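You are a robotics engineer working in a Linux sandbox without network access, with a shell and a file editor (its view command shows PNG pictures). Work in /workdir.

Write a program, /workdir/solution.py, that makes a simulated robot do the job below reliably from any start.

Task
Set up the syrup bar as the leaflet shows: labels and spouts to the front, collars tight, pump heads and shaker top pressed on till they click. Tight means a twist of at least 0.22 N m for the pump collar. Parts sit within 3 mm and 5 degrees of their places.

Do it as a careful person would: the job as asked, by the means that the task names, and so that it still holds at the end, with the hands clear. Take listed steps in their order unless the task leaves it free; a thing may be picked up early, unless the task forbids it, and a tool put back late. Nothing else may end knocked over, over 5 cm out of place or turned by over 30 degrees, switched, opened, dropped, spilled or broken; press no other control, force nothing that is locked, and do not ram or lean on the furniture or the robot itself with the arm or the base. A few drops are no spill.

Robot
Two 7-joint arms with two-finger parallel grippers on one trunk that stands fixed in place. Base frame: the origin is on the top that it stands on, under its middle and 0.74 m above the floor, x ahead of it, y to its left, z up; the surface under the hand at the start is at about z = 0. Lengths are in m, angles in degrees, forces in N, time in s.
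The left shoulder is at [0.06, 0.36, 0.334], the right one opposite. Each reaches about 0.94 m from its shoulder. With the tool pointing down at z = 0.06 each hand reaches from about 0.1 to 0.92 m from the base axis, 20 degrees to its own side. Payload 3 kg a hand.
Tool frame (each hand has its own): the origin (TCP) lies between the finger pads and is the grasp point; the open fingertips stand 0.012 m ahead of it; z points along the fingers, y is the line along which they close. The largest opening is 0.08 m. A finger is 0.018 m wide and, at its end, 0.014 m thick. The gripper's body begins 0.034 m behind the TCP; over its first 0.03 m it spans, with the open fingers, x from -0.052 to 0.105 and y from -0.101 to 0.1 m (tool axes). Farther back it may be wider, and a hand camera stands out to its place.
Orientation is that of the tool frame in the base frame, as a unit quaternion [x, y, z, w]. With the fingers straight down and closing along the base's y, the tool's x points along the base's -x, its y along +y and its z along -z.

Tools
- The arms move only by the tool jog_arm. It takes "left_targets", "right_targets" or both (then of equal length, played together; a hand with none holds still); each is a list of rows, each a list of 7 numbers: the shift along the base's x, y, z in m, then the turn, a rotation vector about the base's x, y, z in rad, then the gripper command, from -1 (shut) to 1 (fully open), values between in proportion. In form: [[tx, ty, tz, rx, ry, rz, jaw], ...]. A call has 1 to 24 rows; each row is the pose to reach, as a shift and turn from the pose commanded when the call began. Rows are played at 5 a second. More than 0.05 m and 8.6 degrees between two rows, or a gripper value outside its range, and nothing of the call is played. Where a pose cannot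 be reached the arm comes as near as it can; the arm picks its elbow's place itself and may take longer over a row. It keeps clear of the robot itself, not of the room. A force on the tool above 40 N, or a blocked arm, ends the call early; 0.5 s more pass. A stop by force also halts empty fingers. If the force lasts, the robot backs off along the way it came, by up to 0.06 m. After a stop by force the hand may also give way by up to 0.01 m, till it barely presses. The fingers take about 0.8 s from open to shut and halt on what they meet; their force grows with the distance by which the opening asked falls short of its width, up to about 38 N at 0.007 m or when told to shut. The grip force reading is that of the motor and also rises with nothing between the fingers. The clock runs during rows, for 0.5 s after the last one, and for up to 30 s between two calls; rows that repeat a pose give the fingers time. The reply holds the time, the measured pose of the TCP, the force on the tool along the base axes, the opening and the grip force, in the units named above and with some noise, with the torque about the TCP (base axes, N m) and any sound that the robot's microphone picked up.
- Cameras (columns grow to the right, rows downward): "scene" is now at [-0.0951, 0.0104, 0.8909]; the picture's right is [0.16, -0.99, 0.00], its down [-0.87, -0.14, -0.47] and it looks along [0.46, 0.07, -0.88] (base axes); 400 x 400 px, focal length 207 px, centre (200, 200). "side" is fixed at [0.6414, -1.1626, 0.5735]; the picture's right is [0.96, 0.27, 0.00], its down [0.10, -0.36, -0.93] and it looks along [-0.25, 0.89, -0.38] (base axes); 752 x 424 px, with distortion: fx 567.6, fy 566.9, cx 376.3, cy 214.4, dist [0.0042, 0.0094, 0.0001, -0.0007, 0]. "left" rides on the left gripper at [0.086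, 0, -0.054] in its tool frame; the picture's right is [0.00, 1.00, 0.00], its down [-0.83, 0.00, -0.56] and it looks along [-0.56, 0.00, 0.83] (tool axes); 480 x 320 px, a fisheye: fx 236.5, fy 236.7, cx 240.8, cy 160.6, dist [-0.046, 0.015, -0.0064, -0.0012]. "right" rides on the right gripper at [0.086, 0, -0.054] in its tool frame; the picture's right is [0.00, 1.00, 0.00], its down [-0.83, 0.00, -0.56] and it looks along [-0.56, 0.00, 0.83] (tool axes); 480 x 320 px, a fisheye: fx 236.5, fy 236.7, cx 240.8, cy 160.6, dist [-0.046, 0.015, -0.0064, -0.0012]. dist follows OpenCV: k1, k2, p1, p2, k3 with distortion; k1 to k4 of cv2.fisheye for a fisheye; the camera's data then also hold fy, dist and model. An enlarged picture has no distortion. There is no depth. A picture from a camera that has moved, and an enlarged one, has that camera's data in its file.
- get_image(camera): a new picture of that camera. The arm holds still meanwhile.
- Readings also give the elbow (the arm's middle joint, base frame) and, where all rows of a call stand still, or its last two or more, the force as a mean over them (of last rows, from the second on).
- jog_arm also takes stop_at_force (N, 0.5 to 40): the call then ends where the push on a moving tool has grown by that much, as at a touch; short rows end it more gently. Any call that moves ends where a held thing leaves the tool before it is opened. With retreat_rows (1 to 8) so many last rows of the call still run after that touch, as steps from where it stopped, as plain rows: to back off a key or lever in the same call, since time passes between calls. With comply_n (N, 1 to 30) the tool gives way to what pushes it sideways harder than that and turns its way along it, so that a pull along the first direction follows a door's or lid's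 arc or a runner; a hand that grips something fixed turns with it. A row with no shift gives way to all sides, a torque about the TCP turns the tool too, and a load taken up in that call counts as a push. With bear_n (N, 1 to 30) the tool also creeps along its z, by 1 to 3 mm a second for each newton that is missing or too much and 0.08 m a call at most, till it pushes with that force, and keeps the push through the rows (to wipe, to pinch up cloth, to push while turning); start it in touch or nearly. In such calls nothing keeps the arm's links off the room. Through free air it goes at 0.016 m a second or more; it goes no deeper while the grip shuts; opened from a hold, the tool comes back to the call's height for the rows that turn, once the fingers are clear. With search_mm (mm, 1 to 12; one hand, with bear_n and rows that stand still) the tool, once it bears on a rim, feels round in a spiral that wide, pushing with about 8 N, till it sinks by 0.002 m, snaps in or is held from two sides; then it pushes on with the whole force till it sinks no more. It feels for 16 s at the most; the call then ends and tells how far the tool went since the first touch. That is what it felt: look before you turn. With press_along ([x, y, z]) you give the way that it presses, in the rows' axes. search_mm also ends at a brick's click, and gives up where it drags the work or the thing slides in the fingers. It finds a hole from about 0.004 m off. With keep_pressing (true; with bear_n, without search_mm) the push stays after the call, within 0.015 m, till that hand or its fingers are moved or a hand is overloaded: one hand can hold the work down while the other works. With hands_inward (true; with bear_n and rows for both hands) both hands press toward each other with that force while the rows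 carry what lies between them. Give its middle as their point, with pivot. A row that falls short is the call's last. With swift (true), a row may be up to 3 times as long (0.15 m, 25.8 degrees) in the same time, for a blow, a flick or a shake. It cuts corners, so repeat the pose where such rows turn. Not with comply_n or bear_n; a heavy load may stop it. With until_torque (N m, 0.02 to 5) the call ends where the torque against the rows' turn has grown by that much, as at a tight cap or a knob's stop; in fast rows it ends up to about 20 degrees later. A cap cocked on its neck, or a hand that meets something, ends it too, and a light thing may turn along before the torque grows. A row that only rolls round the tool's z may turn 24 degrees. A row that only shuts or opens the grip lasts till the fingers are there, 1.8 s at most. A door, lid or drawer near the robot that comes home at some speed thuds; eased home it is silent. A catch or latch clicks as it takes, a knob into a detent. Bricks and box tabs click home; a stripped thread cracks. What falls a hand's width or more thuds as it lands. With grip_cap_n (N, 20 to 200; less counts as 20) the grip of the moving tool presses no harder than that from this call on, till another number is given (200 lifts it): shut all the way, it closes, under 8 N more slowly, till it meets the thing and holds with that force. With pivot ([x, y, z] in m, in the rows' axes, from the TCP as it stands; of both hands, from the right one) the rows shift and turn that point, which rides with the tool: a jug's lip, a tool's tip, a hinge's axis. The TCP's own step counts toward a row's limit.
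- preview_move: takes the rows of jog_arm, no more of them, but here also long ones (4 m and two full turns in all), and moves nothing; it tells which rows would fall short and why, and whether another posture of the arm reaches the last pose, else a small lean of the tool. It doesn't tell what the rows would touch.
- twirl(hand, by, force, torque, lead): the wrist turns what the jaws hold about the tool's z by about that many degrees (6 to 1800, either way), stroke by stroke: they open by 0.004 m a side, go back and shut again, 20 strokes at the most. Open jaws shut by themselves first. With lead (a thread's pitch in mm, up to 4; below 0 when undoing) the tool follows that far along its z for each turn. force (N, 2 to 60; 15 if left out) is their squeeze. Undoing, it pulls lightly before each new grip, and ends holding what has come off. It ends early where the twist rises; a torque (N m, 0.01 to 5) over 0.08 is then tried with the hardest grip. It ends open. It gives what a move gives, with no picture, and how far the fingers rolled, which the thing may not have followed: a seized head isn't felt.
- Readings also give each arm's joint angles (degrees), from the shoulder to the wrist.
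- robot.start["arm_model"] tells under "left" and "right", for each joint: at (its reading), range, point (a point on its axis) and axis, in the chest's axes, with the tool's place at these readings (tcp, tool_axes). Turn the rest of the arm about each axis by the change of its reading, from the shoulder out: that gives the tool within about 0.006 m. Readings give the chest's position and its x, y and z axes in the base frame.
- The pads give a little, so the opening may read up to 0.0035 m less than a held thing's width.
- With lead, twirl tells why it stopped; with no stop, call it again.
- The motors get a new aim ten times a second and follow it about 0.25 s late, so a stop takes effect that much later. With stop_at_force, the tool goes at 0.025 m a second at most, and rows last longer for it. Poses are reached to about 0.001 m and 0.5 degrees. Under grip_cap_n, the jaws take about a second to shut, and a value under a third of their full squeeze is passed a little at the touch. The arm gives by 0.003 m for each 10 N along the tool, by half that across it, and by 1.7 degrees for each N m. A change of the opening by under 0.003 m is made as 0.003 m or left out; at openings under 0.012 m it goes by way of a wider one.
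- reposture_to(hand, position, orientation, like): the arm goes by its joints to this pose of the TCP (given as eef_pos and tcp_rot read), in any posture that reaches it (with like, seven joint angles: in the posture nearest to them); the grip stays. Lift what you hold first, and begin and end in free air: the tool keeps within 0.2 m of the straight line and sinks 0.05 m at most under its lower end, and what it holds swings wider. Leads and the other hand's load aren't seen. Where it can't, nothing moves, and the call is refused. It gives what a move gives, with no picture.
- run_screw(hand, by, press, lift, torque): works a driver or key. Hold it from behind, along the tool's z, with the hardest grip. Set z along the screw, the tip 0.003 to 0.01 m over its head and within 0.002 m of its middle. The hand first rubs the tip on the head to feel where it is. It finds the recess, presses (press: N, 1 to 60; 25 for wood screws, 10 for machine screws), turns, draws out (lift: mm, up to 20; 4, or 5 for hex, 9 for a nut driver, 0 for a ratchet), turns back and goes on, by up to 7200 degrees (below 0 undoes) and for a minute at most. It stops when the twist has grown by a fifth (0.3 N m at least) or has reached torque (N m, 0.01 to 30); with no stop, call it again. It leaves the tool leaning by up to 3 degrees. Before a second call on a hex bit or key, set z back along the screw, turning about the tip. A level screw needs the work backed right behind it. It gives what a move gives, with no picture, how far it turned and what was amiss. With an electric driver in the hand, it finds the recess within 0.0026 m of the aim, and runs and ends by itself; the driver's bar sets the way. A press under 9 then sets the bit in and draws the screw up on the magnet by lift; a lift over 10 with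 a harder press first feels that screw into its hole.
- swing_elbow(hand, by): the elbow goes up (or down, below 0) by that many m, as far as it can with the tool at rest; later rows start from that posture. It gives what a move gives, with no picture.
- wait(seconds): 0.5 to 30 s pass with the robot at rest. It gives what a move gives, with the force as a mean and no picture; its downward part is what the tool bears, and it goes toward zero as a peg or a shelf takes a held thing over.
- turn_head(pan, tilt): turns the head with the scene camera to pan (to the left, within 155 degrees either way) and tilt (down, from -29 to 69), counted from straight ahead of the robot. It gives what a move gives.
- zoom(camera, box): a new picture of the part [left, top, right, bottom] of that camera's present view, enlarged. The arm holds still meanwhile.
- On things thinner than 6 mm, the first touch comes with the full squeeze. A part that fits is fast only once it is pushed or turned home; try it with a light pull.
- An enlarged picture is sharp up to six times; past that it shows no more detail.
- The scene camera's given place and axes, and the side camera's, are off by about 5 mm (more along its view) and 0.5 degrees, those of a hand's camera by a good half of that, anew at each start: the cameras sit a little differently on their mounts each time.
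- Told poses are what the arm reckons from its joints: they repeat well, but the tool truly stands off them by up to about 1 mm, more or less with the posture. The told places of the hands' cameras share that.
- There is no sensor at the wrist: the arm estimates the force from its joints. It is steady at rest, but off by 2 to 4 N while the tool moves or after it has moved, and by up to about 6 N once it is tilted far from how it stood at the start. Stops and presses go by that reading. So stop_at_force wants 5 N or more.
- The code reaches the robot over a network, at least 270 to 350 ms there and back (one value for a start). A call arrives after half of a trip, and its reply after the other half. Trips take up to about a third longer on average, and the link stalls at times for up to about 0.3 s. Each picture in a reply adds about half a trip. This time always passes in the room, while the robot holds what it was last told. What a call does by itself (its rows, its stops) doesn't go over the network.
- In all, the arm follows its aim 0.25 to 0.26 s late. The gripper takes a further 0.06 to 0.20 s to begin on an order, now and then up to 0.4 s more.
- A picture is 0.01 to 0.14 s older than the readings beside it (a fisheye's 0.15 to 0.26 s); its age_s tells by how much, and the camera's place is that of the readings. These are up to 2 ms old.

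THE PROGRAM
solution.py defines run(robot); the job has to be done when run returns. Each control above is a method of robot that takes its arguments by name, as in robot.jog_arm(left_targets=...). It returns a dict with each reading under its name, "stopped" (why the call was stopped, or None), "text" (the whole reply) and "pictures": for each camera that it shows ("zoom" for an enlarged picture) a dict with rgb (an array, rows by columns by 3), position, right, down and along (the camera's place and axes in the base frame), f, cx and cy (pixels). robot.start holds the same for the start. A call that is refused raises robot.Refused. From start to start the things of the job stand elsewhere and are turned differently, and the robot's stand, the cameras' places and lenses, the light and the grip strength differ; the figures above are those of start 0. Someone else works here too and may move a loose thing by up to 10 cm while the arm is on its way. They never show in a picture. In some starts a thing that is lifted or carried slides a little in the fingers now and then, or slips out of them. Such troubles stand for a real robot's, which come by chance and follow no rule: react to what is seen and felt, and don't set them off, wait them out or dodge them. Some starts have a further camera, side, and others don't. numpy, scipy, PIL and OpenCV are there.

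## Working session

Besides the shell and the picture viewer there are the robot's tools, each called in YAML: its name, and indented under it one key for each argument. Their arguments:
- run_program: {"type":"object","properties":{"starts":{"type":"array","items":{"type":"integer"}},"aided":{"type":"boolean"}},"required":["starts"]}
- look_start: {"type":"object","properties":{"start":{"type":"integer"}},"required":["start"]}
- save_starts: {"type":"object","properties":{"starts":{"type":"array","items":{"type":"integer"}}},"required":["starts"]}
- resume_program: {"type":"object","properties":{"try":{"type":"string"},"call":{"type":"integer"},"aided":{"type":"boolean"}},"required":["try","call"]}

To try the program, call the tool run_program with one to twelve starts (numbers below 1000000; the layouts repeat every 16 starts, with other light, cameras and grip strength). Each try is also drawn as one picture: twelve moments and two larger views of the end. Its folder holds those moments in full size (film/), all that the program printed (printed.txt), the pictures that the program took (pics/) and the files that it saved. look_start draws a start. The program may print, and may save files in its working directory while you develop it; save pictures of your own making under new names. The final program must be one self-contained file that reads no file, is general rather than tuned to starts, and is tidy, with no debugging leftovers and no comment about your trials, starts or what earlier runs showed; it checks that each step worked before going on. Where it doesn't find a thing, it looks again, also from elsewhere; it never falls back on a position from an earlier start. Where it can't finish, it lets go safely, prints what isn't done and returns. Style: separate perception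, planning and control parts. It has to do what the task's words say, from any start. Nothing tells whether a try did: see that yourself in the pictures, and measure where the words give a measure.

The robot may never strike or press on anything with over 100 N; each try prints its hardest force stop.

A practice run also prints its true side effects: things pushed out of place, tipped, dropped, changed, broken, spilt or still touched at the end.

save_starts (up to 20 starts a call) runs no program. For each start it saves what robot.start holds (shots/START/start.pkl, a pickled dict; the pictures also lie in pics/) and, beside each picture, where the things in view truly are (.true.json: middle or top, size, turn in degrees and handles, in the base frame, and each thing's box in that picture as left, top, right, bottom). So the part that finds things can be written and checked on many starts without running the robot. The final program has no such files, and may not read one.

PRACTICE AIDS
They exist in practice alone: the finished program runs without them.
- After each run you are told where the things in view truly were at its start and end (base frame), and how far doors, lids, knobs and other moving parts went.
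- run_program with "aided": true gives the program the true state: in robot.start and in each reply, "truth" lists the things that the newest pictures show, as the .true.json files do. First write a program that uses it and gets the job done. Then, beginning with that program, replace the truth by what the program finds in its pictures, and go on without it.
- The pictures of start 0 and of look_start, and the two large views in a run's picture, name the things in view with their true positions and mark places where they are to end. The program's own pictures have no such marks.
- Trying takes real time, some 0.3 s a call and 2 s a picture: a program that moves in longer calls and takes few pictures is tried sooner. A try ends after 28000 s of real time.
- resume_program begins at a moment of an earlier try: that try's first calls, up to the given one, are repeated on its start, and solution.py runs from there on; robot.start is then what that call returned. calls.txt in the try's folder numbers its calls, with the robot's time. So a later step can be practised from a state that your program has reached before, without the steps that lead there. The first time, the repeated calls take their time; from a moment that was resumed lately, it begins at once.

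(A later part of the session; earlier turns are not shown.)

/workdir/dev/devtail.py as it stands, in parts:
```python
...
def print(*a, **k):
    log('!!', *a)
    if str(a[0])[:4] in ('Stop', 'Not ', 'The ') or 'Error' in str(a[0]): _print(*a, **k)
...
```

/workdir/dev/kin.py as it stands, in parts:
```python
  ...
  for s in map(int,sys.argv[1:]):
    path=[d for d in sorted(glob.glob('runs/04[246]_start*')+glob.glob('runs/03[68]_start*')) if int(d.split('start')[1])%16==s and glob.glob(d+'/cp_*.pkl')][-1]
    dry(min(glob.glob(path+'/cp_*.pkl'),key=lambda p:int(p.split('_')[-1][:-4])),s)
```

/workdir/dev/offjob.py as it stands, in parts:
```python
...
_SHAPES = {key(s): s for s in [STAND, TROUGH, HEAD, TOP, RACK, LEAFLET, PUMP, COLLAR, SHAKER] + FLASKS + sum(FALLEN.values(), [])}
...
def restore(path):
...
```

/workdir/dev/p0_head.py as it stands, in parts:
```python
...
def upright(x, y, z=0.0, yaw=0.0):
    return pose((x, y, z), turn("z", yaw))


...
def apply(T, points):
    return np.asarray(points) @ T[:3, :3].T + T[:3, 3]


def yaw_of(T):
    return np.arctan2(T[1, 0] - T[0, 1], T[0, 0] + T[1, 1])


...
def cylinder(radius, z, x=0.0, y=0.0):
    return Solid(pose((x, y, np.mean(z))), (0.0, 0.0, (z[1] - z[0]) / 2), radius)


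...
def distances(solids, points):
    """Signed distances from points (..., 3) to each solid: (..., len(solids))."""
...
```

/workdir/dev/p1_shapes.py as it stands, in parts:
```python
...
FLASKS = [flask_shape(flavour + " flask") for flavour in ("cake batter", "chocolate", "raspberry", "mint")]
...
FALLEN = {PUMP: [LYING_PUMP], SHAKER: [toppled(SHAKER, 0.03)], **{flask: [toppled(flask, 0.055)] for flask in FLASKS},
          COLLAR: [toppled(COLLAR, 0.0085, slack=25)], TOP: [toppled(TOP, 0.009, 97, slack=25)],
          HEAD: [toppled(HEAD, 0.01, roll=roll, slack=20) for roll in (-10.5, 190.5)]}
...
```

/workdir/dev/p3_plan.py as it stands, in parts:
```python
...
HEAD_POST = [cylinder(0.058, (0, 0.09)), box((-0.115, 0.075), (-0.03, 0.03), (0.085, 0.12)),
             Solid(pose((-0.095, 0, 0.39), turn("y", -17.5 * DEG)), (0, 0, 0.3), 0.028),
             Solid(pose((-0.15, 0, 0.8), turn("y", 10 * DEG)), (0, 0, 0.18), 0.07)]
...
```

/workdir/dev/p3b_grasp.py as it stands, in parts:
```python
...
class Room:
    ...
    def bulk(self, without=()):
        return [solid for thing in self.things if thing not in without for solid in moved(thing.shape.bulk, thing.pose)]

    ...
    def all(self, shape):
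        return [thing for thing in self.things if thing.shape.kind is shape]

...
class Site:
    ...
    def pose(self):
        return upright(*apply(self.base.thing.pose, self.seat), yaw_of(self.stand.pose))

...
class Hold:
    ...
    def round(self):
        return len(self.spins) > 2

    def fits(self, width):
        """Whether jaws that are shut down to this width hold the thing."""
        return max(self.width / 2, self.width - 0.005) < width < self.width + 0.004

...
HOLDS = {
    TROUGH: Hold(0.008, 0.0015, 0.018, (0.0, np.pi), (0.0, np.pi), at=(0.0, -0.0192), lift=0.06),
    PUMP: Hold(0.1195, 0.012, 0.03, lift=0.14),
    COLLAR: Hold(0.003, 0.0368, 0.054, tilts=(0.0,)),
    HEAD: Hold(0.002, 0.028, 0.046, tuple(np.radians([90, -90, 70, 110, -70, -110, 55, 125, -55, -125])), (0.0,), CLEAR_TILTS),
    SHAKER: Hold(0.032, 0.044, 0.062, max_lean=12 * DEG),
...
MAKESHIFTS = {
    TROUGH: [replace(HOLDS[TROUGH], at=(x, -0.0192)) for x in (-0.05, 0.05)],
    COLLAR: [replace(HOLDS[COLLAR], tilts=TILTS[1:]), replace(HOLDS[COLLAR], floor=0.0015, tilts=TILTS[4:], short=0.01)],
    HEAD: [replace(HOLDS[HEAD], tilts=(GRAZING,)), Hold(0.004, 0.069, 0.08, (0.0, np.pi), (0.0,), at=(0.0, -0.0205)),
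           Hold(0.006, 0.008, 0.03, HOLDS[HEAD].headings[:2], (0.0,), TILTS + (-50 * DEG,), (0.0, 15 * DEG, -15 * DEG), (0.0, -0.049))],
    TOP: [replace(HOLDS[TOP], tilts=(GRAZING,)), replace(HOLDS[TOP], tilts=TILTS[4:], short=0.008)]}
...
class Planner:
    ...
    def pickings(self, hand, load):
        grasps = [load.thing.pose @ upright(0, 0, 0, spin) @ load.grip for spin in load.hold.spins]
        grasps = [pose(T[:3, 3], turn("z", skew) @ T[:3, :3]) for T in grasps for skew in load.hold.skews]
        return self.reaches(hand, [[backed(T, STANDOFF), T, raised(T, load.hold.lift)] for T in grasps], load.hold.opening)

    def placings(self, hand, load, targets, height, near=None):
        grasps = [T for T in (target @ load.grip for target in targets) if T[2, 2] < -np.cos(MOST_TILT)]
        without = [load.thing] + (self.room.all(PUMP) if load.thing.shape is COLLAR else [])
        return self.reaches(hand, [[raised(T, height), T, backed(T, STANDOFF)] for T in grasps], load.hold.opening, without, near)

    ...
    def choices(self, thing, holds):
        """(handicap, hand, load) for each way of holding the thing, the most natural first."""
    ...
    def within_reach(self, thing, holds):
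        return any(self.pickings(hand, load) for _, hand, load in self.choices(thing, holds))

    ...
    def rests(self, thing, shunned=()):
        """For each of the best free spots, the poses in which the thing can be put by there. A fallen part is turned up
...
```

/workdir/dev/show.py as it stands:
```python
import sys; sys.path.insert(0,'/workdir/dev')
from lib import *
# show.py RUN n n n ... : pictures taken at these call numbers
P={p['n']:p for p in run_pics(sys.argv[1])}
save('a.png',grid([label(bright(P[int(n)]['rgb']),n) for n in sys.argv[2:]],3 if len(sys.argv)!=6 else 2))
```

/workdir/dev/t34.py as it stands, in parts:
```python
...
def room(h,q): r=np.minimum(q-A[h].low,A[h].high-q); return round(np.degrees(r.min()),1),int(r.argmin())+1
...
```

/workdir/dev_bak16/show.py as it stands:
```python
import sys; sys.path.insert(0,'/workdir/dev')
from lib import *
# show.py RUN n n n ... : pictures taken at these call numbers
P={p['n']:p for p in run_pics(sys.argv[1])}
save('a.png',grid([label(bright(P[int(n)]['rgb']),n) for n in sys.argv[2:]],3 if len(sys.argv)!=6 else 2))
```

```bash
cd /workdir; python3 dev/chk.py 050 | cut -c1-420; awk '/== mint flask/{p=1} p' runs/050_start262/log.txt | grep -v "zoom\|reposture_to\|jog_arm" | cut -c1-190 | head -70
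```

```text
242 1443s worst 1.6mm 1deg snaps 5 tight 4 thuds 0 spiral 0 | head of the mint flask: the pump head is not where it was; The syrup bar is set up. 
244 1353s worst 2.0mm 1deg snaps 5 tight 4 thuds 0 spiral 1 | The syrup bar is set up. 
260 1408s worst 2.0mm 1deg snaps 5 tight 4 thuds 0 spiral 0 | The syrup bar is set up. 
261 1345s worst 2.2mm 0deg snaps 5 tight 4 thuds 0 spiral 0 | The syrup bar is set up. 
262 675s worst 419.0mm 93deg snaps 0 tight 0 thuds 0 spiral 1 | mint flask: the hand did not get through: stopped in row 5 (left hand): the held thing left the tool; the commanded pose is now the measured one; mint flask: the mint flask has fallen and can't be stood up x9; Stopped: the mint flask could not be fitted.; Not done, or not confirmed: mint flask, pump of the cake batter flask, pump of the chocolate flask, 
263 1416s worst 1.2mm 1deg snaps 5 tight 4 thuds 0 spiral 0 | The syrup bar is set up. 
264 1409s worst 1.5mm 1deg snaps 5 tight 4 thuds 0 spiral 1 | The syrup bar is set up. | bad fits #472 in hand 6.3
265 1446s worst 2.0mm 2deg snaps 5 tight 4 thuds 0 spiral 2 | drip trough: the drip trough is not where it was; cake batter flask: the hand did not get through: it fell short; head of the cake batter flask: the hand did not get through: stopped in row 2 (right hand): the force on the tool changed by as much as was asked; the commanded pose now lies on the row's line, as far along as the tool got x2; The syrup bar is 
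413 1554s worst 1.6mm 1deg snaps 5 tight 4 thuds 0 spiral 0 | head of the chocolate flask: there is no way to get there; The syrup bar is set up. 
419 1427s worst 2.5mm 2deg snaps 5 tight 4 thuds 0 spiral 0 | The syrup bar is set up. 
== mint flask
CHECKPOINT 153  cpu 68 real 388
   #155 measure mint flask 0.72 212 moved [-1.3 -2.1  0.1] -0.8 ERR [-0.7 -1.  -0.4] yaw 0.1 tilt 0.0/0
   #156 measure mint flask 0.72 212 moved [ 0.  -0.1  0.1] 0.0 ERR [-0.7 -1.  -0.4] yaw 0.1 tilt 0.0/0
   #158 measure mint flask 0.53 212 moved [ 1.   1.3 -0.1] 0.5 ERR [ 0.3  0.3 -0.6] yaw 0.6 tilt 0.0/0
   #161 measure mint flask 0.72 210 moved [-0.1 -0.6  0.2] -0.6 ERR [ 0.2 -0.2 -0.3] yaw -0.0 tilt 0.1/0
   #164 measure mint flask 0.66 210 moved [-0.1  0.2  0.2] -0.1 ERR [ 0.1 -0.  -0.3] yaw -0.1 tilt 0.0/0
   #167 TRUTH new place mint syrup flask [0.442, 0.264, 0.059] -12.0 57
!! mint flask: the hand did not get through: stopped in row 5 (left hand): the held thing left the tool; the commanded pose is now the measured one
   #168 TRUTH new place mint syrup flask [0.42, 0.261, 0.025] 180.0 90
   #171 found mint flask#0 [431. 260.   0.] ERR [-1.3 -0.9  0. ] yaw -179.8 tilt 0.0/90
   #173 measure mint flask#0 0.68 158 moved [-0.   0.  -0.1] -0.0 ERR [-0.6 -0.2 -0.1] yaw -179.8 tilt 0.0/90
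   #179 measure sprinkle shaker 0.61 330 moved [ 7.1  3.9 -0. ] -0.0 ERR [-0.7  0.8 -0. ] yaw 0.0 tilt 0.0/0
   #182 measure sprinkle shaker 0.51 298 moved [0.2 0.3 0.1] -0.1 ERR [-0.5  1.   0.1] yaw -0.0 tilt 0.0/0
   #187 in hand 0.55 288 [ 0.   1.2 -0. ] [-0.1 -0.1 -0. ] ERR [-0.5  0.8  0.1] yaw -0.0 tilt 0.3/0 | before ERR [0.5 0.2 0.1] yaw -0.0 tilt 0.3/0
   #190 TRUTH new place sprinkle shaker [0.201, -0.009, 0.034] -76.0 0
   #195 measure mint flask#0 0.6 210 moved [ 0.  -0.  -0.2] -0.0 ERR [-2.3  0.5 -0.2] yaw 179.8 tilt 0.0/90
   #198 measure pump head 0.74 222 moved [-0.4 -1.3 -0. ] -0.8 
   #201 measure pump head 0.75 212 moved [-0.1  0.3 -0. ] -0.1 
   #209 in hand 0.81 183 [1.1 0.9 0.4] [-1.2  0.   5.6]  | before 
   #219 measure mint flask#0 0.61 210 moved [ 0.   0.  -0.1] 0.0 ERR [-2.2  0.3 -0.1] yaw 179.8 tilt 0.0/90
   #224 measure pump head 0.79 193 moved [0.  1.8 0. ] 0.6 ERR [-1.6  1.2 -0.5] yaw -0.4 tilt 0.0/0
   #227 measure pump head 0.75 208 moved [ 0.3  0.2 -0. ] -0.1 ERR [-1.3  1.4 -0.5] yaw -0.5 tilt 0.0/0
   #234 in hand 0.8 191 [0.3 1.5 0.1] [ 0.2 -0.  -1.1] ERR [-0.8  0.9  0.8] yaw -0.1 tilt 0.3/0 | before ERR [0.4 0.6 0.7] yaw -1.2 tilt 0.1/0
   #237 TRUTH new place pump head [0.221, 0.071, 0.011] 0.0 0
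   #243 measure mint flask#0 0.63 210 moved [ 0.  -0.  -0.1] -0.0 ERR [-2.2  0.3 -0.1] yaw 179.7 tilt 0.0/90
   #249 measure shaker top 0.77 307 moved [ 2.7 -0.1 -0.3] 0.3 
   #252 measure shaker top 0.74 308 moved [ 0.1  0.5 -0.4] -0.1 
   #261 in hand 0.77 304 [ 0.3 -0.3  0.7] [0.1 0.  0.1]  | before 
   #268 measure mint flask#0 0.66 159 moved [ 0.  0. -0.] -0.0 ERR [-0.6 -0.3 -0. ] yaw -179.8 tilt 0.0/90
!! mint flask: the mint flask has fallen and can't be stood up
   #269 measure mint flask#0 0.66 159 moved [-0.  0. -0.] 0.0 ERR [-0.7 -0.4 -0. ] yaw -179.8 tilt 0.0/90
!! mint flask: the mint flask has fallen and can't be stood up
   #270 measure mint flask#0 0.67 159 moved [-0.  0.  0.] 0.0 ERR [-0.7 -0.3  0. ] yaw -179.8 tilt 0.0/90
!! mint flask: the mint flask has fallen and can't be stood up
   #271 measure mint flask#0 0.69 159 moved [ 0.  0. -0.] -0.0 ERR [-0.7 -0.3 -0. ] yaw -179.8 tilt 0.0/90
!! mint flask: the mint flask has fallen and can't be stood up
   #272 measure mint flask#0 0.67 159 moved [-0.  0. -0.] 0.0 ERR [-0.7 -0.3 -0. ] yaw -179.8 tilt 0.0/90
!! mint flask: the mint flask has fallen and can't be stood up
   #273 measure mint flask#0 0.67 159 moved [-0.  0.  0.] 0.0 ERR [-0.7 -0.3  0. ] yaw -179.8 tilt 0.0/90
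!! mint flask: the mint flask has fallen and can't be stood up
   #274 measure mint flask#0 0.67 159 moved [-0. -0.  0.] 0.0 ERR [-0.7 -0.3  0. ] yaw -179.8 tilt 0.0/90
!! mint flask: the mint flask has fallen and can't be stood up
   #275 measure mint flask#0 0.67 159 moved [-0.  0. -0.] -0.0 ERR [-0.7 -0.4 -0. ] yaw -179.8 tilt 0.0/90
!! mint flask: the mint flask has fallen and can't be stood up
   #276 measure mint flask#0 0.67 159 moved [-0. -0.  0.] 0.0 ERR [-0.7 -0.3  0. ] yaw -179.8 tilt 0.0/90
!! mint flask: the mint flask has fallen and can't be stood up
!! Stopped: the mint flask could not be fitted.
!! Not done, or not confirmed: mint flask, pump of the cake batter flask, pump of the chocolate flask, pump of the raspberry flask, pump of the mint flask, collar of the cake batter flask, c
#279 get_image {'camera': 'scene'}
REAL 949 cpu 253 MB 414
```

```bash
cd /workdir; export OMP_NUM_THREADS=1 OPENBLAS_NUM_THREADS=1; sed -n '/^class Fallen/,/^def /p' dev/p1_shapes.py; grep -n "FALLEN" -A6 dev/p1_shapes.py | tail -22; python3 dev/show.py 050_start262 171 173 195 268
cat > dev/t47.py <<'EOF'
exec(open('/workdir/dev/offjob.py').read())
job=restore('runs/050_start262/cp_153.pkl'); room=job.room; pl=job.planner
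F=[f for f in pickle.load(open('runs/050_start262/fits.pkl','rb')) if f['n']==268][0]
th=room.all(FLASKS[3])[0]; th.shape=_SHAPES[F['shape']]; th.pose=upright(*F['fit'][:2,3],0,yaw_of(F['fit'])); th.fell=True
print(th.pose, 'neck at', apply(th.pose@th.shape.rest,[0,0,.135]), room.area)
for t in room.things: print(t.shape.name,t.pose[:3,3].round(3),end='; ')
print()
holds=[HOLDS[th.shape]]+MAKESHIFTS.get(th.shape,[])
for h,hand,load in pl.choices(th,holds):
    p=pl.pickings(hand,load)
    G=th.pose@load.grip
    if p:
        n=[len(pl.placings(hand,load,t,.04,p[0].posture)) for t in pl.rests(th)]
        print(hand,round(h,1),'z',G[:3,2].round(2),'x',G[:3,0].round(2),len(p),round(p[0].cost,1),n)
EOF
python3 dev/t47.py
```

```text
class Fallen(Shape):
    """A part as it may lie after a fall. About a quarter turn round its y makes it the shape `righted`, whose
    frame has the pose `rest` in this one's. From a lean of `slack` it rocks the rest of the way by itself."""
    righted: Shape = None
    rest: np.ndarray = None
    slack: float = 0.0

    @property
    def kind(self):
        return self.righted.kind

    @property
    def risen(self):
        """The pose in which it is let go so as to stand at the origin."""
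        T = inverse(self.rest) @ pose(rotation=turn("y", -self.slack))
        return raised(T, -apply(T, self.points)[:, 2].min())

    def edges(self, eye):
        return [placed(rows, self.rest) for rows in self.righted.edges(apply(inverse(self.rest), eye))]


def toppled(shape, middle, lean=90, roll=0, slack=0):
224:FALLEN = {PUMP: [LYING_PUMP], SHAKER: [toppled(SHAKER, 0.03)], **{flask: [toppled(flask, 0.055)] for flask in FLASKS},
225-          COLLAR: [toppled(COLLAR, 0.0085, slack=25)], TOP: [toppled(TOP, 0.009, 97, slack=25)],
226-          HEAD: [toppled(HEAD, 0.01, roll=roll, slack=20) for roll in (-10.5, 190.5)]}
227-for cap in (COLLAR, TOP):
228:    FALLEN[cap].append(overturned(FALLEN[cap][0]))
229:FALLEN[HEAD].append(overturned(toppled(HEAD, 0.01), 18))
[[ 1.    -0.004  0.     0.432]
 [ 0.004  1.     0.     0.261]
 [ 0.     0.     1.     0.   ]
 [ 0.     0.     0.     1.   ]] neck at [0.352 0.26  0.025] [[-0.02   0.784]
 [-0.85   0.612]]
stand [ 0.368 -0.012  0.   ]; leaflet [ 0.565 -0.125  0.   ]; rack [ 0.452 -0.426  0.   ]; pump [ 0.489 -0.495  0.006]; pump [ 0.464 -0.449  0.006]; pump [ 0.44  -0.403  0.006]; pump [ 0.415 -0.357  0.006]; cake batter flask [0.386 0.142 0.016]; chocolate flask [0.389 0.066 0.016]; raspberry flask [ 0.393 -0.01   0.016]; mint flask [0.432 0.261 0.   ]; sprinkle shaker [0.338 0.332 0.   ]; drip trough [0.331 0.025 0.016]; pump collar [ 0.134 -0.215  0.   ]; pump collar [ 0.221 -0.341  0.   ]; pump head [ 0.311 -0.249  0.   ]; pump head [ 0.329 -0.361  0.   ]; pump head [0.271 0.224 0.   ]; pump head [0.174 0.227 0.   ]; shaker top [ 0.244 -0.183  0.   ]; pump collar [ 0.207 -0.502  0.   ]; pump collar [ 0.228 -0.414  0.   ]; 
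```

View /workdir/v/a.png

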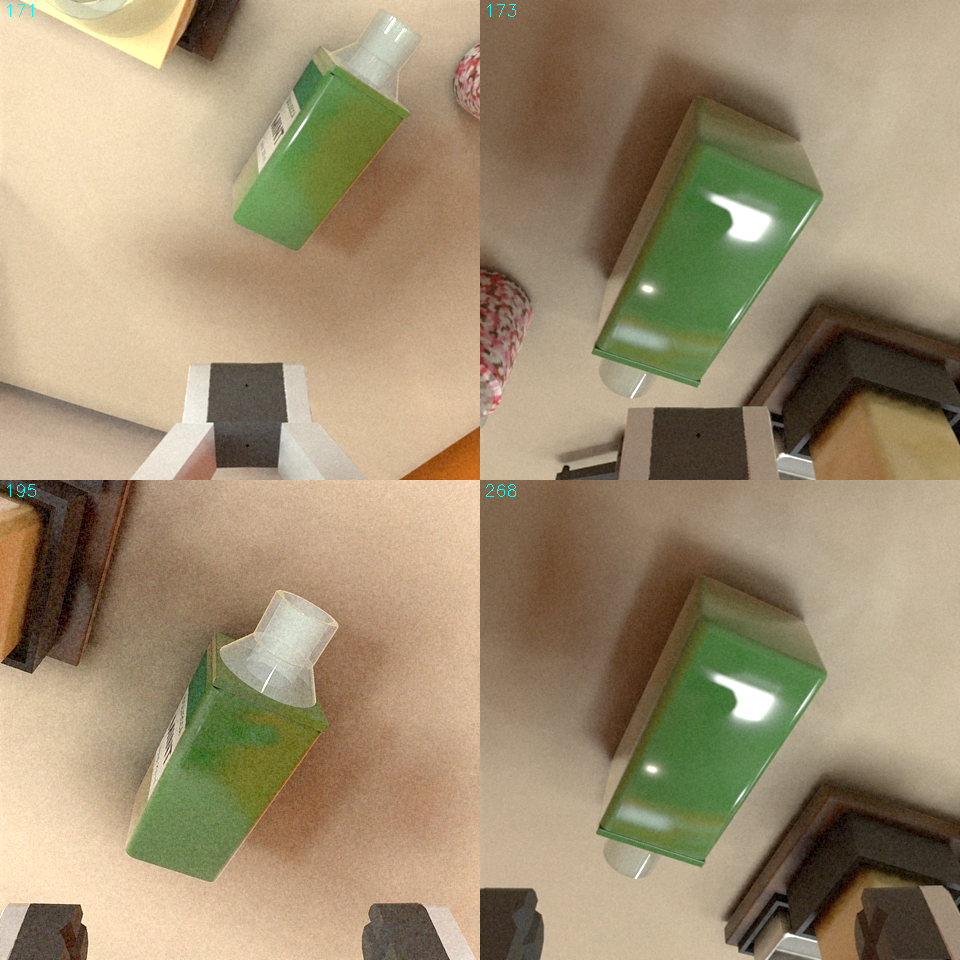

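```bash
cd /workdir; for f in runs/0{28,29,32,35,36,38,40,41,42,44,46,48,50}_start*/log.txt; do grep -H "held thing left" $f | grep "^[^:]*:#" | awk -v f=$f '{print}' | while read l; do n=$(echo "$l" | sed 's/.*:#\([0-9]*\) .*/\1/'); site=$(awk -v n="#$n " '/^== /{s=$0} index($0,n)==1{print s; exit}' $f); echo "$(echo $f | cut -d/ -f2) $site | $(echo "$l" | sed 's/^[^#]*#[0-9]* \([a-z_]*\).* p \(\[[^]]*\]\).*/\1 \2/') $(grep -c 'The syrup bar is set up' $f)"; done; done 2>/dev/null | cut -c1-130; ls -d runs/0{28,29,32,35,36,38,40,41,42,44,46,48,50}_start* 2>/dev/null | wc -l; ls dev/x*.py
```

```text
028_start115 == drip trough | jog_arm [0.2586, -0.1121, 0.0697] 1
029_start98 == raspberry flask | reposture_to [0.4933, 0.4738, 0.2322] 0
029_start98 == head of the chocolate flask | reposture_to [0.3554, -0.1119, 0.1215] 0
032_start101 == head of the chocolate flask | reposture_to [0.2918, 0.2542, 0.1729] 0
032_start101 == head of the chocolate flask | reposture_to [0.5087, 0.147, 0.2234] 0
032_start105 == chocolate flask | jog_arm [0.5053, 0.2022, 0.1884] 1
032_start98 == shaker top | reposture_to [0.3357, -0.0148, 0.2254] 1
035_start105 == DROPPED 201 pump [ 486. -351.  280.] | jog_arm [0.1907, 0.0055, 0.0897] 0
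035_start105 == DROPPED 396 pump [ 479. -363.  307.] | reposture_to [0.2549, -0.0042, 0.2269] 0
036_start153 == cake batter flask | jog_arm [0.1869, 0.3502, 0.1868] 1
036_start153 == sprinkle shaker | jog_arm [0.3772, 0.4213, 0.0858] 1
038_start157 == raspberry flask | jog_arm [0.5197, 0.2074, 0.1757] 1
038_start157 == pump of the raspberry flask | jog_arm [0.4421, -0.5193, 0.2276] 1
038_start157 == head of the chocolate flask | reposture_to [0.5547, -0.5003, 0.2263] 1
038_start157 == sprinkle shaker | jog_arm [0.4047, 0.3, 0.0858] 1
038_start157 == sprinkle shaker | jog_arm [0.4051, 0.3001, 0.0859] 1
038_start167 == pump of the mint flask | jog_arm [0.5122, -0.2676, 0.2454] 1
038_start174 == chocolate flask | jog_arm [0.491, 0.2859, 0.178] 1
041_start195 == drip trough | jog_arm [0.2595, -0.1124, 0.0804] 1
041_start197 == mint flask | reposture_to [0.2218, -0.0125, 0.2056] 1
041_start205 == sprinkle shaker | jog_arm [0.4053, 0.3018, 0.0858] 1
042_start209 == shaker top | reposture_to [0.2206, 0.0021, 0.2517] 0
042_start210 == cake batter flask | jog_arm [0.5505, 0.4995, 0.188] 1
042_start210 == cake batter flask | jog_arm [0.5184, 0.4304, 0.1841] 1
042_start213 == cake batter flask | jog_arm [0.4358, 0.243, 0.1781] 1
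042_start216 == head of the mint flask | reposture_to [0.3792, 0.1217, 0.2526] 1
044_start218 == drip trough | jog_arm [0.2403, 0.1, 0.0696] 1
044_start218 == drip trough | jog_arm [0.2257, 0.1044, 0.08] 1
044_start218 == head of the mint flask | reposture_to [0.2328, 0.3157, 0.1288] 1
044_start223 == mint flask | jog_arm [0.4609, 0.3912, 0.1883] 1
046_start230 == head of the chocolate flask | jog_arm [0.1761, 0.2256, 0.0559] 1
048_start253 == head of the raspberry flask | reposture_to [0.206, 0.0494, 0.1209] 1
048_start253 == head of the raspberry flask | reposture_to [0.2147, 0.1061, 0.1139] 1
050_start262 == mint flask | jog_arm [0.5127, 0.2599, 0.1881] 0
121
dev/x1.py
dev/x10.py
dev/x11.py
dev/x12.py
dev/x13.py
dev/x14.py
dev/x15.py
dev/x16.py
dev/x17.py
dev/x2.py
dev/x3.py
dev/x_data.py
dev/x_survey.py
```

```bash
cd /workdir; export OMP_NUM_THREADS=1 OPENBLAS_NUM_THREADS=1; cat dev/x12.py; sed -n '/^def toppled/,/^def stand_shape/p' dev/p1_shapes.py | head -30; grep -n "def flask_shape" -A14 dev/p1_shapes.py
cat > dev/t48.py <<'EOF'
# Monte Carlo: toppled flasks/shakers near where they stood; which holds can pick them?
exec(open('/workdir/dev/offjob.py').read())
import glob,re
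rng=np.random.default_rng(int(sys.argv[1])); t0=time.time(); n=0; res=[]
runs=sorted(glob.glob('runs/050_start*')+glob.glob('runs/048_start*'))
while time.time()-t0<float(sys.argv[2]):
    d=runs[rng.integers(len(runs))]; cps=sorted(glob.glob(d+'/cp_*.pkl'),key=lambda p:int(p.split('_')[-1][:-4]))
    k=rng.choice([1,2,3,4,17])
    if k>=len(cps): continue
    job=restore(cps[k]); room,pl=job.room,job.planner; kind=job.sites[k].shape
    if not room.all(kind): continue
    th=room.all(kind)[0]; S=FALLEN[kind][0]; a=rng.uniform(0,2*np.pi)
    T=upright(*th.pose[:2,3],0,a)@upright(-rng.uniform(.04,.09),0,0,rng.uniform(-.4,.4))
    pts=apply(T,S.points)
    if distances(room.bulk([th])+[cylinder(.09,(0,.3),*arm.base[:2,3]) for arm in job.body.arms.values()]+HEAD_POST[:1],pts).min()<.002 or pts[:,0].min()<-.04 or (pts[:,:2]>room.area[:,1]).any(): continue
    th.shape,th.pose,th.fell=S,T,True; H=HOLDS[S]
    opts=[H]+[replace(H,at=(x,H.at[1])) for x in ((0.0,0.035) if kind in FLASKS else (0.015,))]
    r=[pl.within_reach(th,[h]) for h in opts]
    fixed=[t for t in room.things if t.shape not in HOLDS or t.carrier or t is th]; room.things=fixed
    r2=r if r[0] else [pl.within_reach(th,[h]) for h in opts]
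    res.append((kind in FLASKS,r[0],any(r),r2[0],any(r2)))
    if not r2[0]: print(d[5:],k,T[:2,3].round(3),round(np.degrees(yaw_of(T))),r,r2,flush=True)
R=np.array(res,float)
for f in (1,0): print('flask' if f else 'shaker',(R[:,0]==f).sum(),R[R[:,0]==f,1:].mean(0))
EOF
(python3 dev/t48.py 1 150 > /tmp/o0.txt 2>&1 &) ; python3 dev/t48.py 2 150 > /tmp/o1.txt 2>&1; sleep 6; cat /tmp/o0.txt /tmp/o1.txt
```

```text
def experiment(robot):
    import random
    job = Job(robot); job.explore(); room, planner, hands, body, scout, mover = job.room, job.planner, job.hands, job.body, job.scout, job.mover
    rng = random.Random(int(abs(room.all(STAND)[0].pose[1, 3]) * 1e6)); armed = [False]; carry = hands.carry; outcomes = []
    def dropping(hand, targets, height):
        if not armed[0]: return carry(hand, targets, height)
        armed[0] = False
        reach = planner.placings(hand, mover.loads[hand], targets, height)[0]
        mover.travel(OTHER[hand], reach.park)
        arm, q0 = body.arms[hand], body.posture(hand); way = mover.space(hand).way(q0, reach.posture)
        if way is None: return carry(hand, targets, height)
        qs = np.vstack([a + np.linspace(0, 1, 60)[:, None] * (b - a) for a, b in zip([q0] + list(way), way)])
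        P = arm.tool(qs)[:, :3, 3]; s = np.r_[0, np.cumsum(np.linalg.norm(np.diff(P, axis=0), axis=1))]
        d = min(rng.uniform(.01, .12), .5 * s[-1]); k = np.searchsorted(s, d)
        for q in list(way)[:k // 60] + [qs[k]]: body.reposture(hand, q)
        steps = np.array([[np.interp(d + .035 * i, s, P[:, j]) for j in range(3)] for i in (1, 2, 3)]) - P[k]
        if not mover.space(hand).allows(body.posture(hand), [shifted(body.aims[hand], v) for v in steps]): steps = 0 * steps
        body.jaws[hand] = mover.loads[hand].hold.width + .02
        body.jog(hand, np.hstack([steps, 0 * steps])); log('== DROPPED', SPY.n, key(mover.loads[hand].thing.shape), (P[k] * 1000).round()); outcomes.append(key(mover.loads[hand].thing.shape)[:9])
        body.grip(hand, 0.0); raise Trouble('injected')
    hands.carry = dropping
    for site in job.sites:
        if not site.base.thing: continue
        armed[0] = rng.random() < (.3 if site.shape in FLASKS + [PUMP] else .6)
        try: job.fill(site)
        except Trouble as e:
            log('== FAILED', e); room.unknown_height = 0; outcomes.append('FAIL'); checkpoint(job)
            hands.give_up(); scout.cameras.overview()
            for t in room.lost + [t for t in room.things if t.fell]: INVENTORY[t.shape.kind] -= 1
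            room.lost = []
            for t in room.things:
                if t.fell: t.shape, t.fell = Shape('x', t.shape.creases, t.shape.opaque, t.shape.bulk), False
    mover.park_both(); scout.cameras.overview(); _print(outcomes)
def toppled(shape, middle, lean=90, roll=0, slack=0):
    """The shape fallen toward -x, with what was the height `middle` of its axis above the origin (angles in degrees)."""
    T = pose(rotation=turn("y", -lean * DEG) @ turn("z", roll * DEG))
    rest = shifted(T, -middle * T[:3, 2] * [1, 1, 0] - apply(T, shape.points)[:, 2].min() * UP)
    return Fallen(shape.name, [placed(rows, rest) for rows in shape.creases], moved(shape.opaque, rest), moved(shape.bulk, rest),
                  lid=apply(rest, middle * UP)[2], symmetry=2 * np.pi, righted=shape, rest=rest, slack=slack * DEG)


def overturned(lying, slack=0):
    """A part on its head, from its shape on its side."""
    shape = toppled(lying, lying.lid, 180 - lean_of(lying.rest) / DEG, slack=slack)
    return replace(shape, lid=shape.points[:, 2].max(), symmetry=2 * np.pi * (shape.kind is HEAD))


FLOOR_Z = 0.016
POCKET_X, POCKET_Y = (-0.152, -0.076, 0.0, 0.076), 0.0255
RING_X, TROUGH_X, TROUGH_Y = 0.152, -0.038, -0.0335


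def stand_shape():
137:def flask_shape(name):
138-    top, foot, core = span(0, 0.0245), span(0, 0.025), span(0, 0.0232)
139-    creases = rectangle(top, top, 0.103, 0.002, 0.004) + rectangle(foot, foot, 0.001, 0.004, 0.005)
140-    creases += [circle(0.014, 0.1343, 20), circle(0.0107, 0.134, 14), circle(0.023, 0.1028, 28)]
141-    barrels = [(0.014, 0.117, 0.134, 0, 0)] + [(0.005, 0.004, 0.098, x, y) for x in span(0, 0.02) for y in span(0, 0.02)]
142-    opaque = [box(core, core, (0.001, 0.103)), cylinder(0.0135, (0.1, 0.133))]
143-    return Shape(name, creases, opaque, [box(top, top, (0, 0.103)), cylinder(0.015, (0.1, 0.135))], barrels, 0.103, np.pi / 2)
144-
145-
146-def round_shape(name, steps, rings, lid):
147-    """A turned part from its steps (radius, z0, z1) and its visible rings (radius, z)."""
148-    solids = [cylinder(radius, (z0, z1)) for radius, z0, z1 in steps]
149-    creases = [circle(radius, z, int(16 + 1800 * radius)) for radius, z in rings]
150-    return Shape(name, creases, solids, solids, [(*step, 0, 0) for step in steps], lid)
151-
048_start256 3 [0.27 0.56] 3 [False, False, False] [False, False, False]
050_start261 17 [0.184 0.457] -55 [False, False] [False, False]
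048_start239 3 [0.387 0.622] -117 [False, True, True] [False, True, True]
050_start244 2 [0.457 0.19 ] 30 [False, True, True] [False, True, True]
048_start241 3 [0.425 0.12 ] 1 [False, True, True] [False, True, True]
050_start261 17 [0.191 0.428] -40 [False, False] [False, False]
050_start260 2 [0.435 0.186] 23 [False, False, True] [False, False, True]
048_start238 4 [ 0.131 -0.024] 40 [False, True, True] [False, True, True]
050_start263 3 [0.269 0.433] 3 [False, True, True] [False, True, True]
048_start241 3 [0.439 0.094] 10 [False, True, True] [False, True, True]
048_start253 4 [ 0.519 -0.171] 101 [False, False, False] [False, False, False]
048_start241 4 [ 0.158 -0.057] 55 [False, False, True] [False, False, True]
050_start264 4 [0.541 0.379] 87 [False, True, True] [False, True, True]
048_start251 2 [0.544 0.158] 150 [False, True, True] [False, True, True]
048_start251 3 [0.103 0.169] -163 [False, False, True] [False, False, True]
048_start253 2 [0.109 0.178] -148 [False, False, True] [False, False, True]
050_start244 2 [0.559 0.274] -154 [False, True, True] [False, True, True]
048_start240 2 [0.335 0.259] 88 [False, True, True] [False, True, True]
048_start256 3 [0.372 0.589] -146 [False, False, True] [False, False, True]
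050_start261 17 [0.212 0.466] -79 [False, False] [False, False]
048_start241 17 [0.201 0.322] -57 [False, True] [False, True]
048_start251 4 [ 0.114 -0.036] -62 [False, False, True] [False, False, True]
050_start261 4 [0.169 0.02 ] -13 [False, True, True] [False, True, True]
flask 114 [0.728 0.974 0.833 0.982]
shaker 55 [0.927 0.945 0.927 0.945]
050_start262 3 [0.52  0.075] -113 [False, False, False] [False, False, False]
048_start239 4 [0.497 0.337] 109 [False, True, True] [False, True, True]
050_start263 3 [0.284 0.418] -11 [False, True, True] [False, True, True]
050_start261 17 [0.188 0.422] -27 [False, True] [False, True]
048_start243 4 [0.099 0.036] -56 [False, False, False] [False, False, False]
048_start243 3 [0.463 0.172] 84 [False, True, True] [False, True, True]
048_start253 4 [ 0.496 -0.126] 70 [False, False, False] [False, False, False]
050_start263 4 [0.138 0.594] 66 [False, True, True] [False, True, True]
050_start263 1 [0.588 0.171] -178 [False, False, True] [False, False, True]
048_start238 4 [ 0.116 -0.045] 30 [False, False, True] [False, False, True]
048_start238 4 [ 0.123 -0.021] 49 [False, False, True] [False, False, True]
048_start256 3 [0.289 0.586] -46 [False, True, True] [False, True, True]
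048_start243 3 [0.521 0.212] 139 [False, True, True] [False, True, True]
048_start253 4 [ 0.504 -0.036] -107 [False, False, False] [False, False, False]
048_start246 3 [ 0.512 -0.034] 100 [False, False, False] [False, False, False]
050_start261 17 [0.197 0.376] 57 [False, False] [False, False]
048_start239 3 [0.287 0.617] -40 [False, True, True] [False, True, True]
050_start265 2 [0.451 0.205] 13 [False, False, False] [False, False, True]
048_start243 2 [ 0.091 -0.116] 45 [False, False, False] [False, False, False]
048_start243 3 [0.549 0.212] 175 [False, True, True] [False, True, True]
flask 147 [0.789 0.925 0.878 0.959]
shaker 55 [0.964 0.982 0.964 0.982]
```

```bash
cd /workdir; ls; ls dev; wc -l dev/p*.py dev/p[0-9]* 2>/dev/null | tail -15
```

```text
__pycache__
dev
dev_bak1
dev_bak10
dev_bak11
dev_bak12
dev_bak13
dev_bak14
dev_bak15
dev_bak16
dev_bak2
dev_bak3
dev_bak4
dev_bak5
dev_bak6
dev_bak7
dev_bak8
dev_bak9
pics
runs
shots
solution.py
solution_run049.bak
start0
v
base_x.py
build.py
chk.py
ctx
devtail.py
endpics.py
fitlib.py
kin.py
kin0.py
kin1.py
lf
lg
lib.py
lx
off.py
offjob.py
ov.py
ov2.py
p0_head.py
p1_shapes.py
p2a_fit.py
p2b_find.py
p3_plan.py
p3b_grasp.py
p4_move.py
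p5_scout.py
p6_job.py
regress.py
shk.py
show.py
smoke.py
sub.py
t1.py
t10.py
t11.py
t12.py
t12b.py
t13.py
t14.py
t15.py
t16.py
t17.py
t18.py
t19.py
t1b.py
t2.py
t20.py
t21.py
t22.py
t23.py
t24.py
t25.py
t26.py
t27.py
t28.py
t29.py
t3.py
t30.py
t31.py
t32.py
t33.py
t34.py
t35.py
t36.py
t37.py
t38.py
t39.py
t3b.py
t4.py
t40.py
t41.py
t42.py
t43.py
t44.py
t45.py
t46.py
t47.py
t48.py
t49.py
t5.py
t50.py
t51.py
t52.py
t53.py
t54.py
t55.py
t56.py
t57.py
t58.py
t59.py
t6.py
t7.py
t8.py
t8b.py
t9.py
t_dbg.py
t_ends.py
t_ends2.py
t_reach.py
t_sight.py
x1.py
x10.py
x11.py
x12.py
x13.py
x14.py
x15.py
x16.py
x17.py
x2.py
x3.py
x_data.py
x_survey.py
   310 dev/p3_plan.py
   382 dev/p3b_grasp.py
   156 dev/p4_move.py
   370 dev/p5_scout.py
   435 dev/p6_job.py
   131 dev/p0_head.py
   229 dev/p1_shapes.py
   334 dev/p2a_fit.py
   183 dev/p2b_find.py
   310 dev/p3_plan.py
   382 dev/p3b_grasp.py
   156 dev/p4_move.py
   370 dev/p5_scout.py
   435 dev/p6_job.py
  5060 total
```

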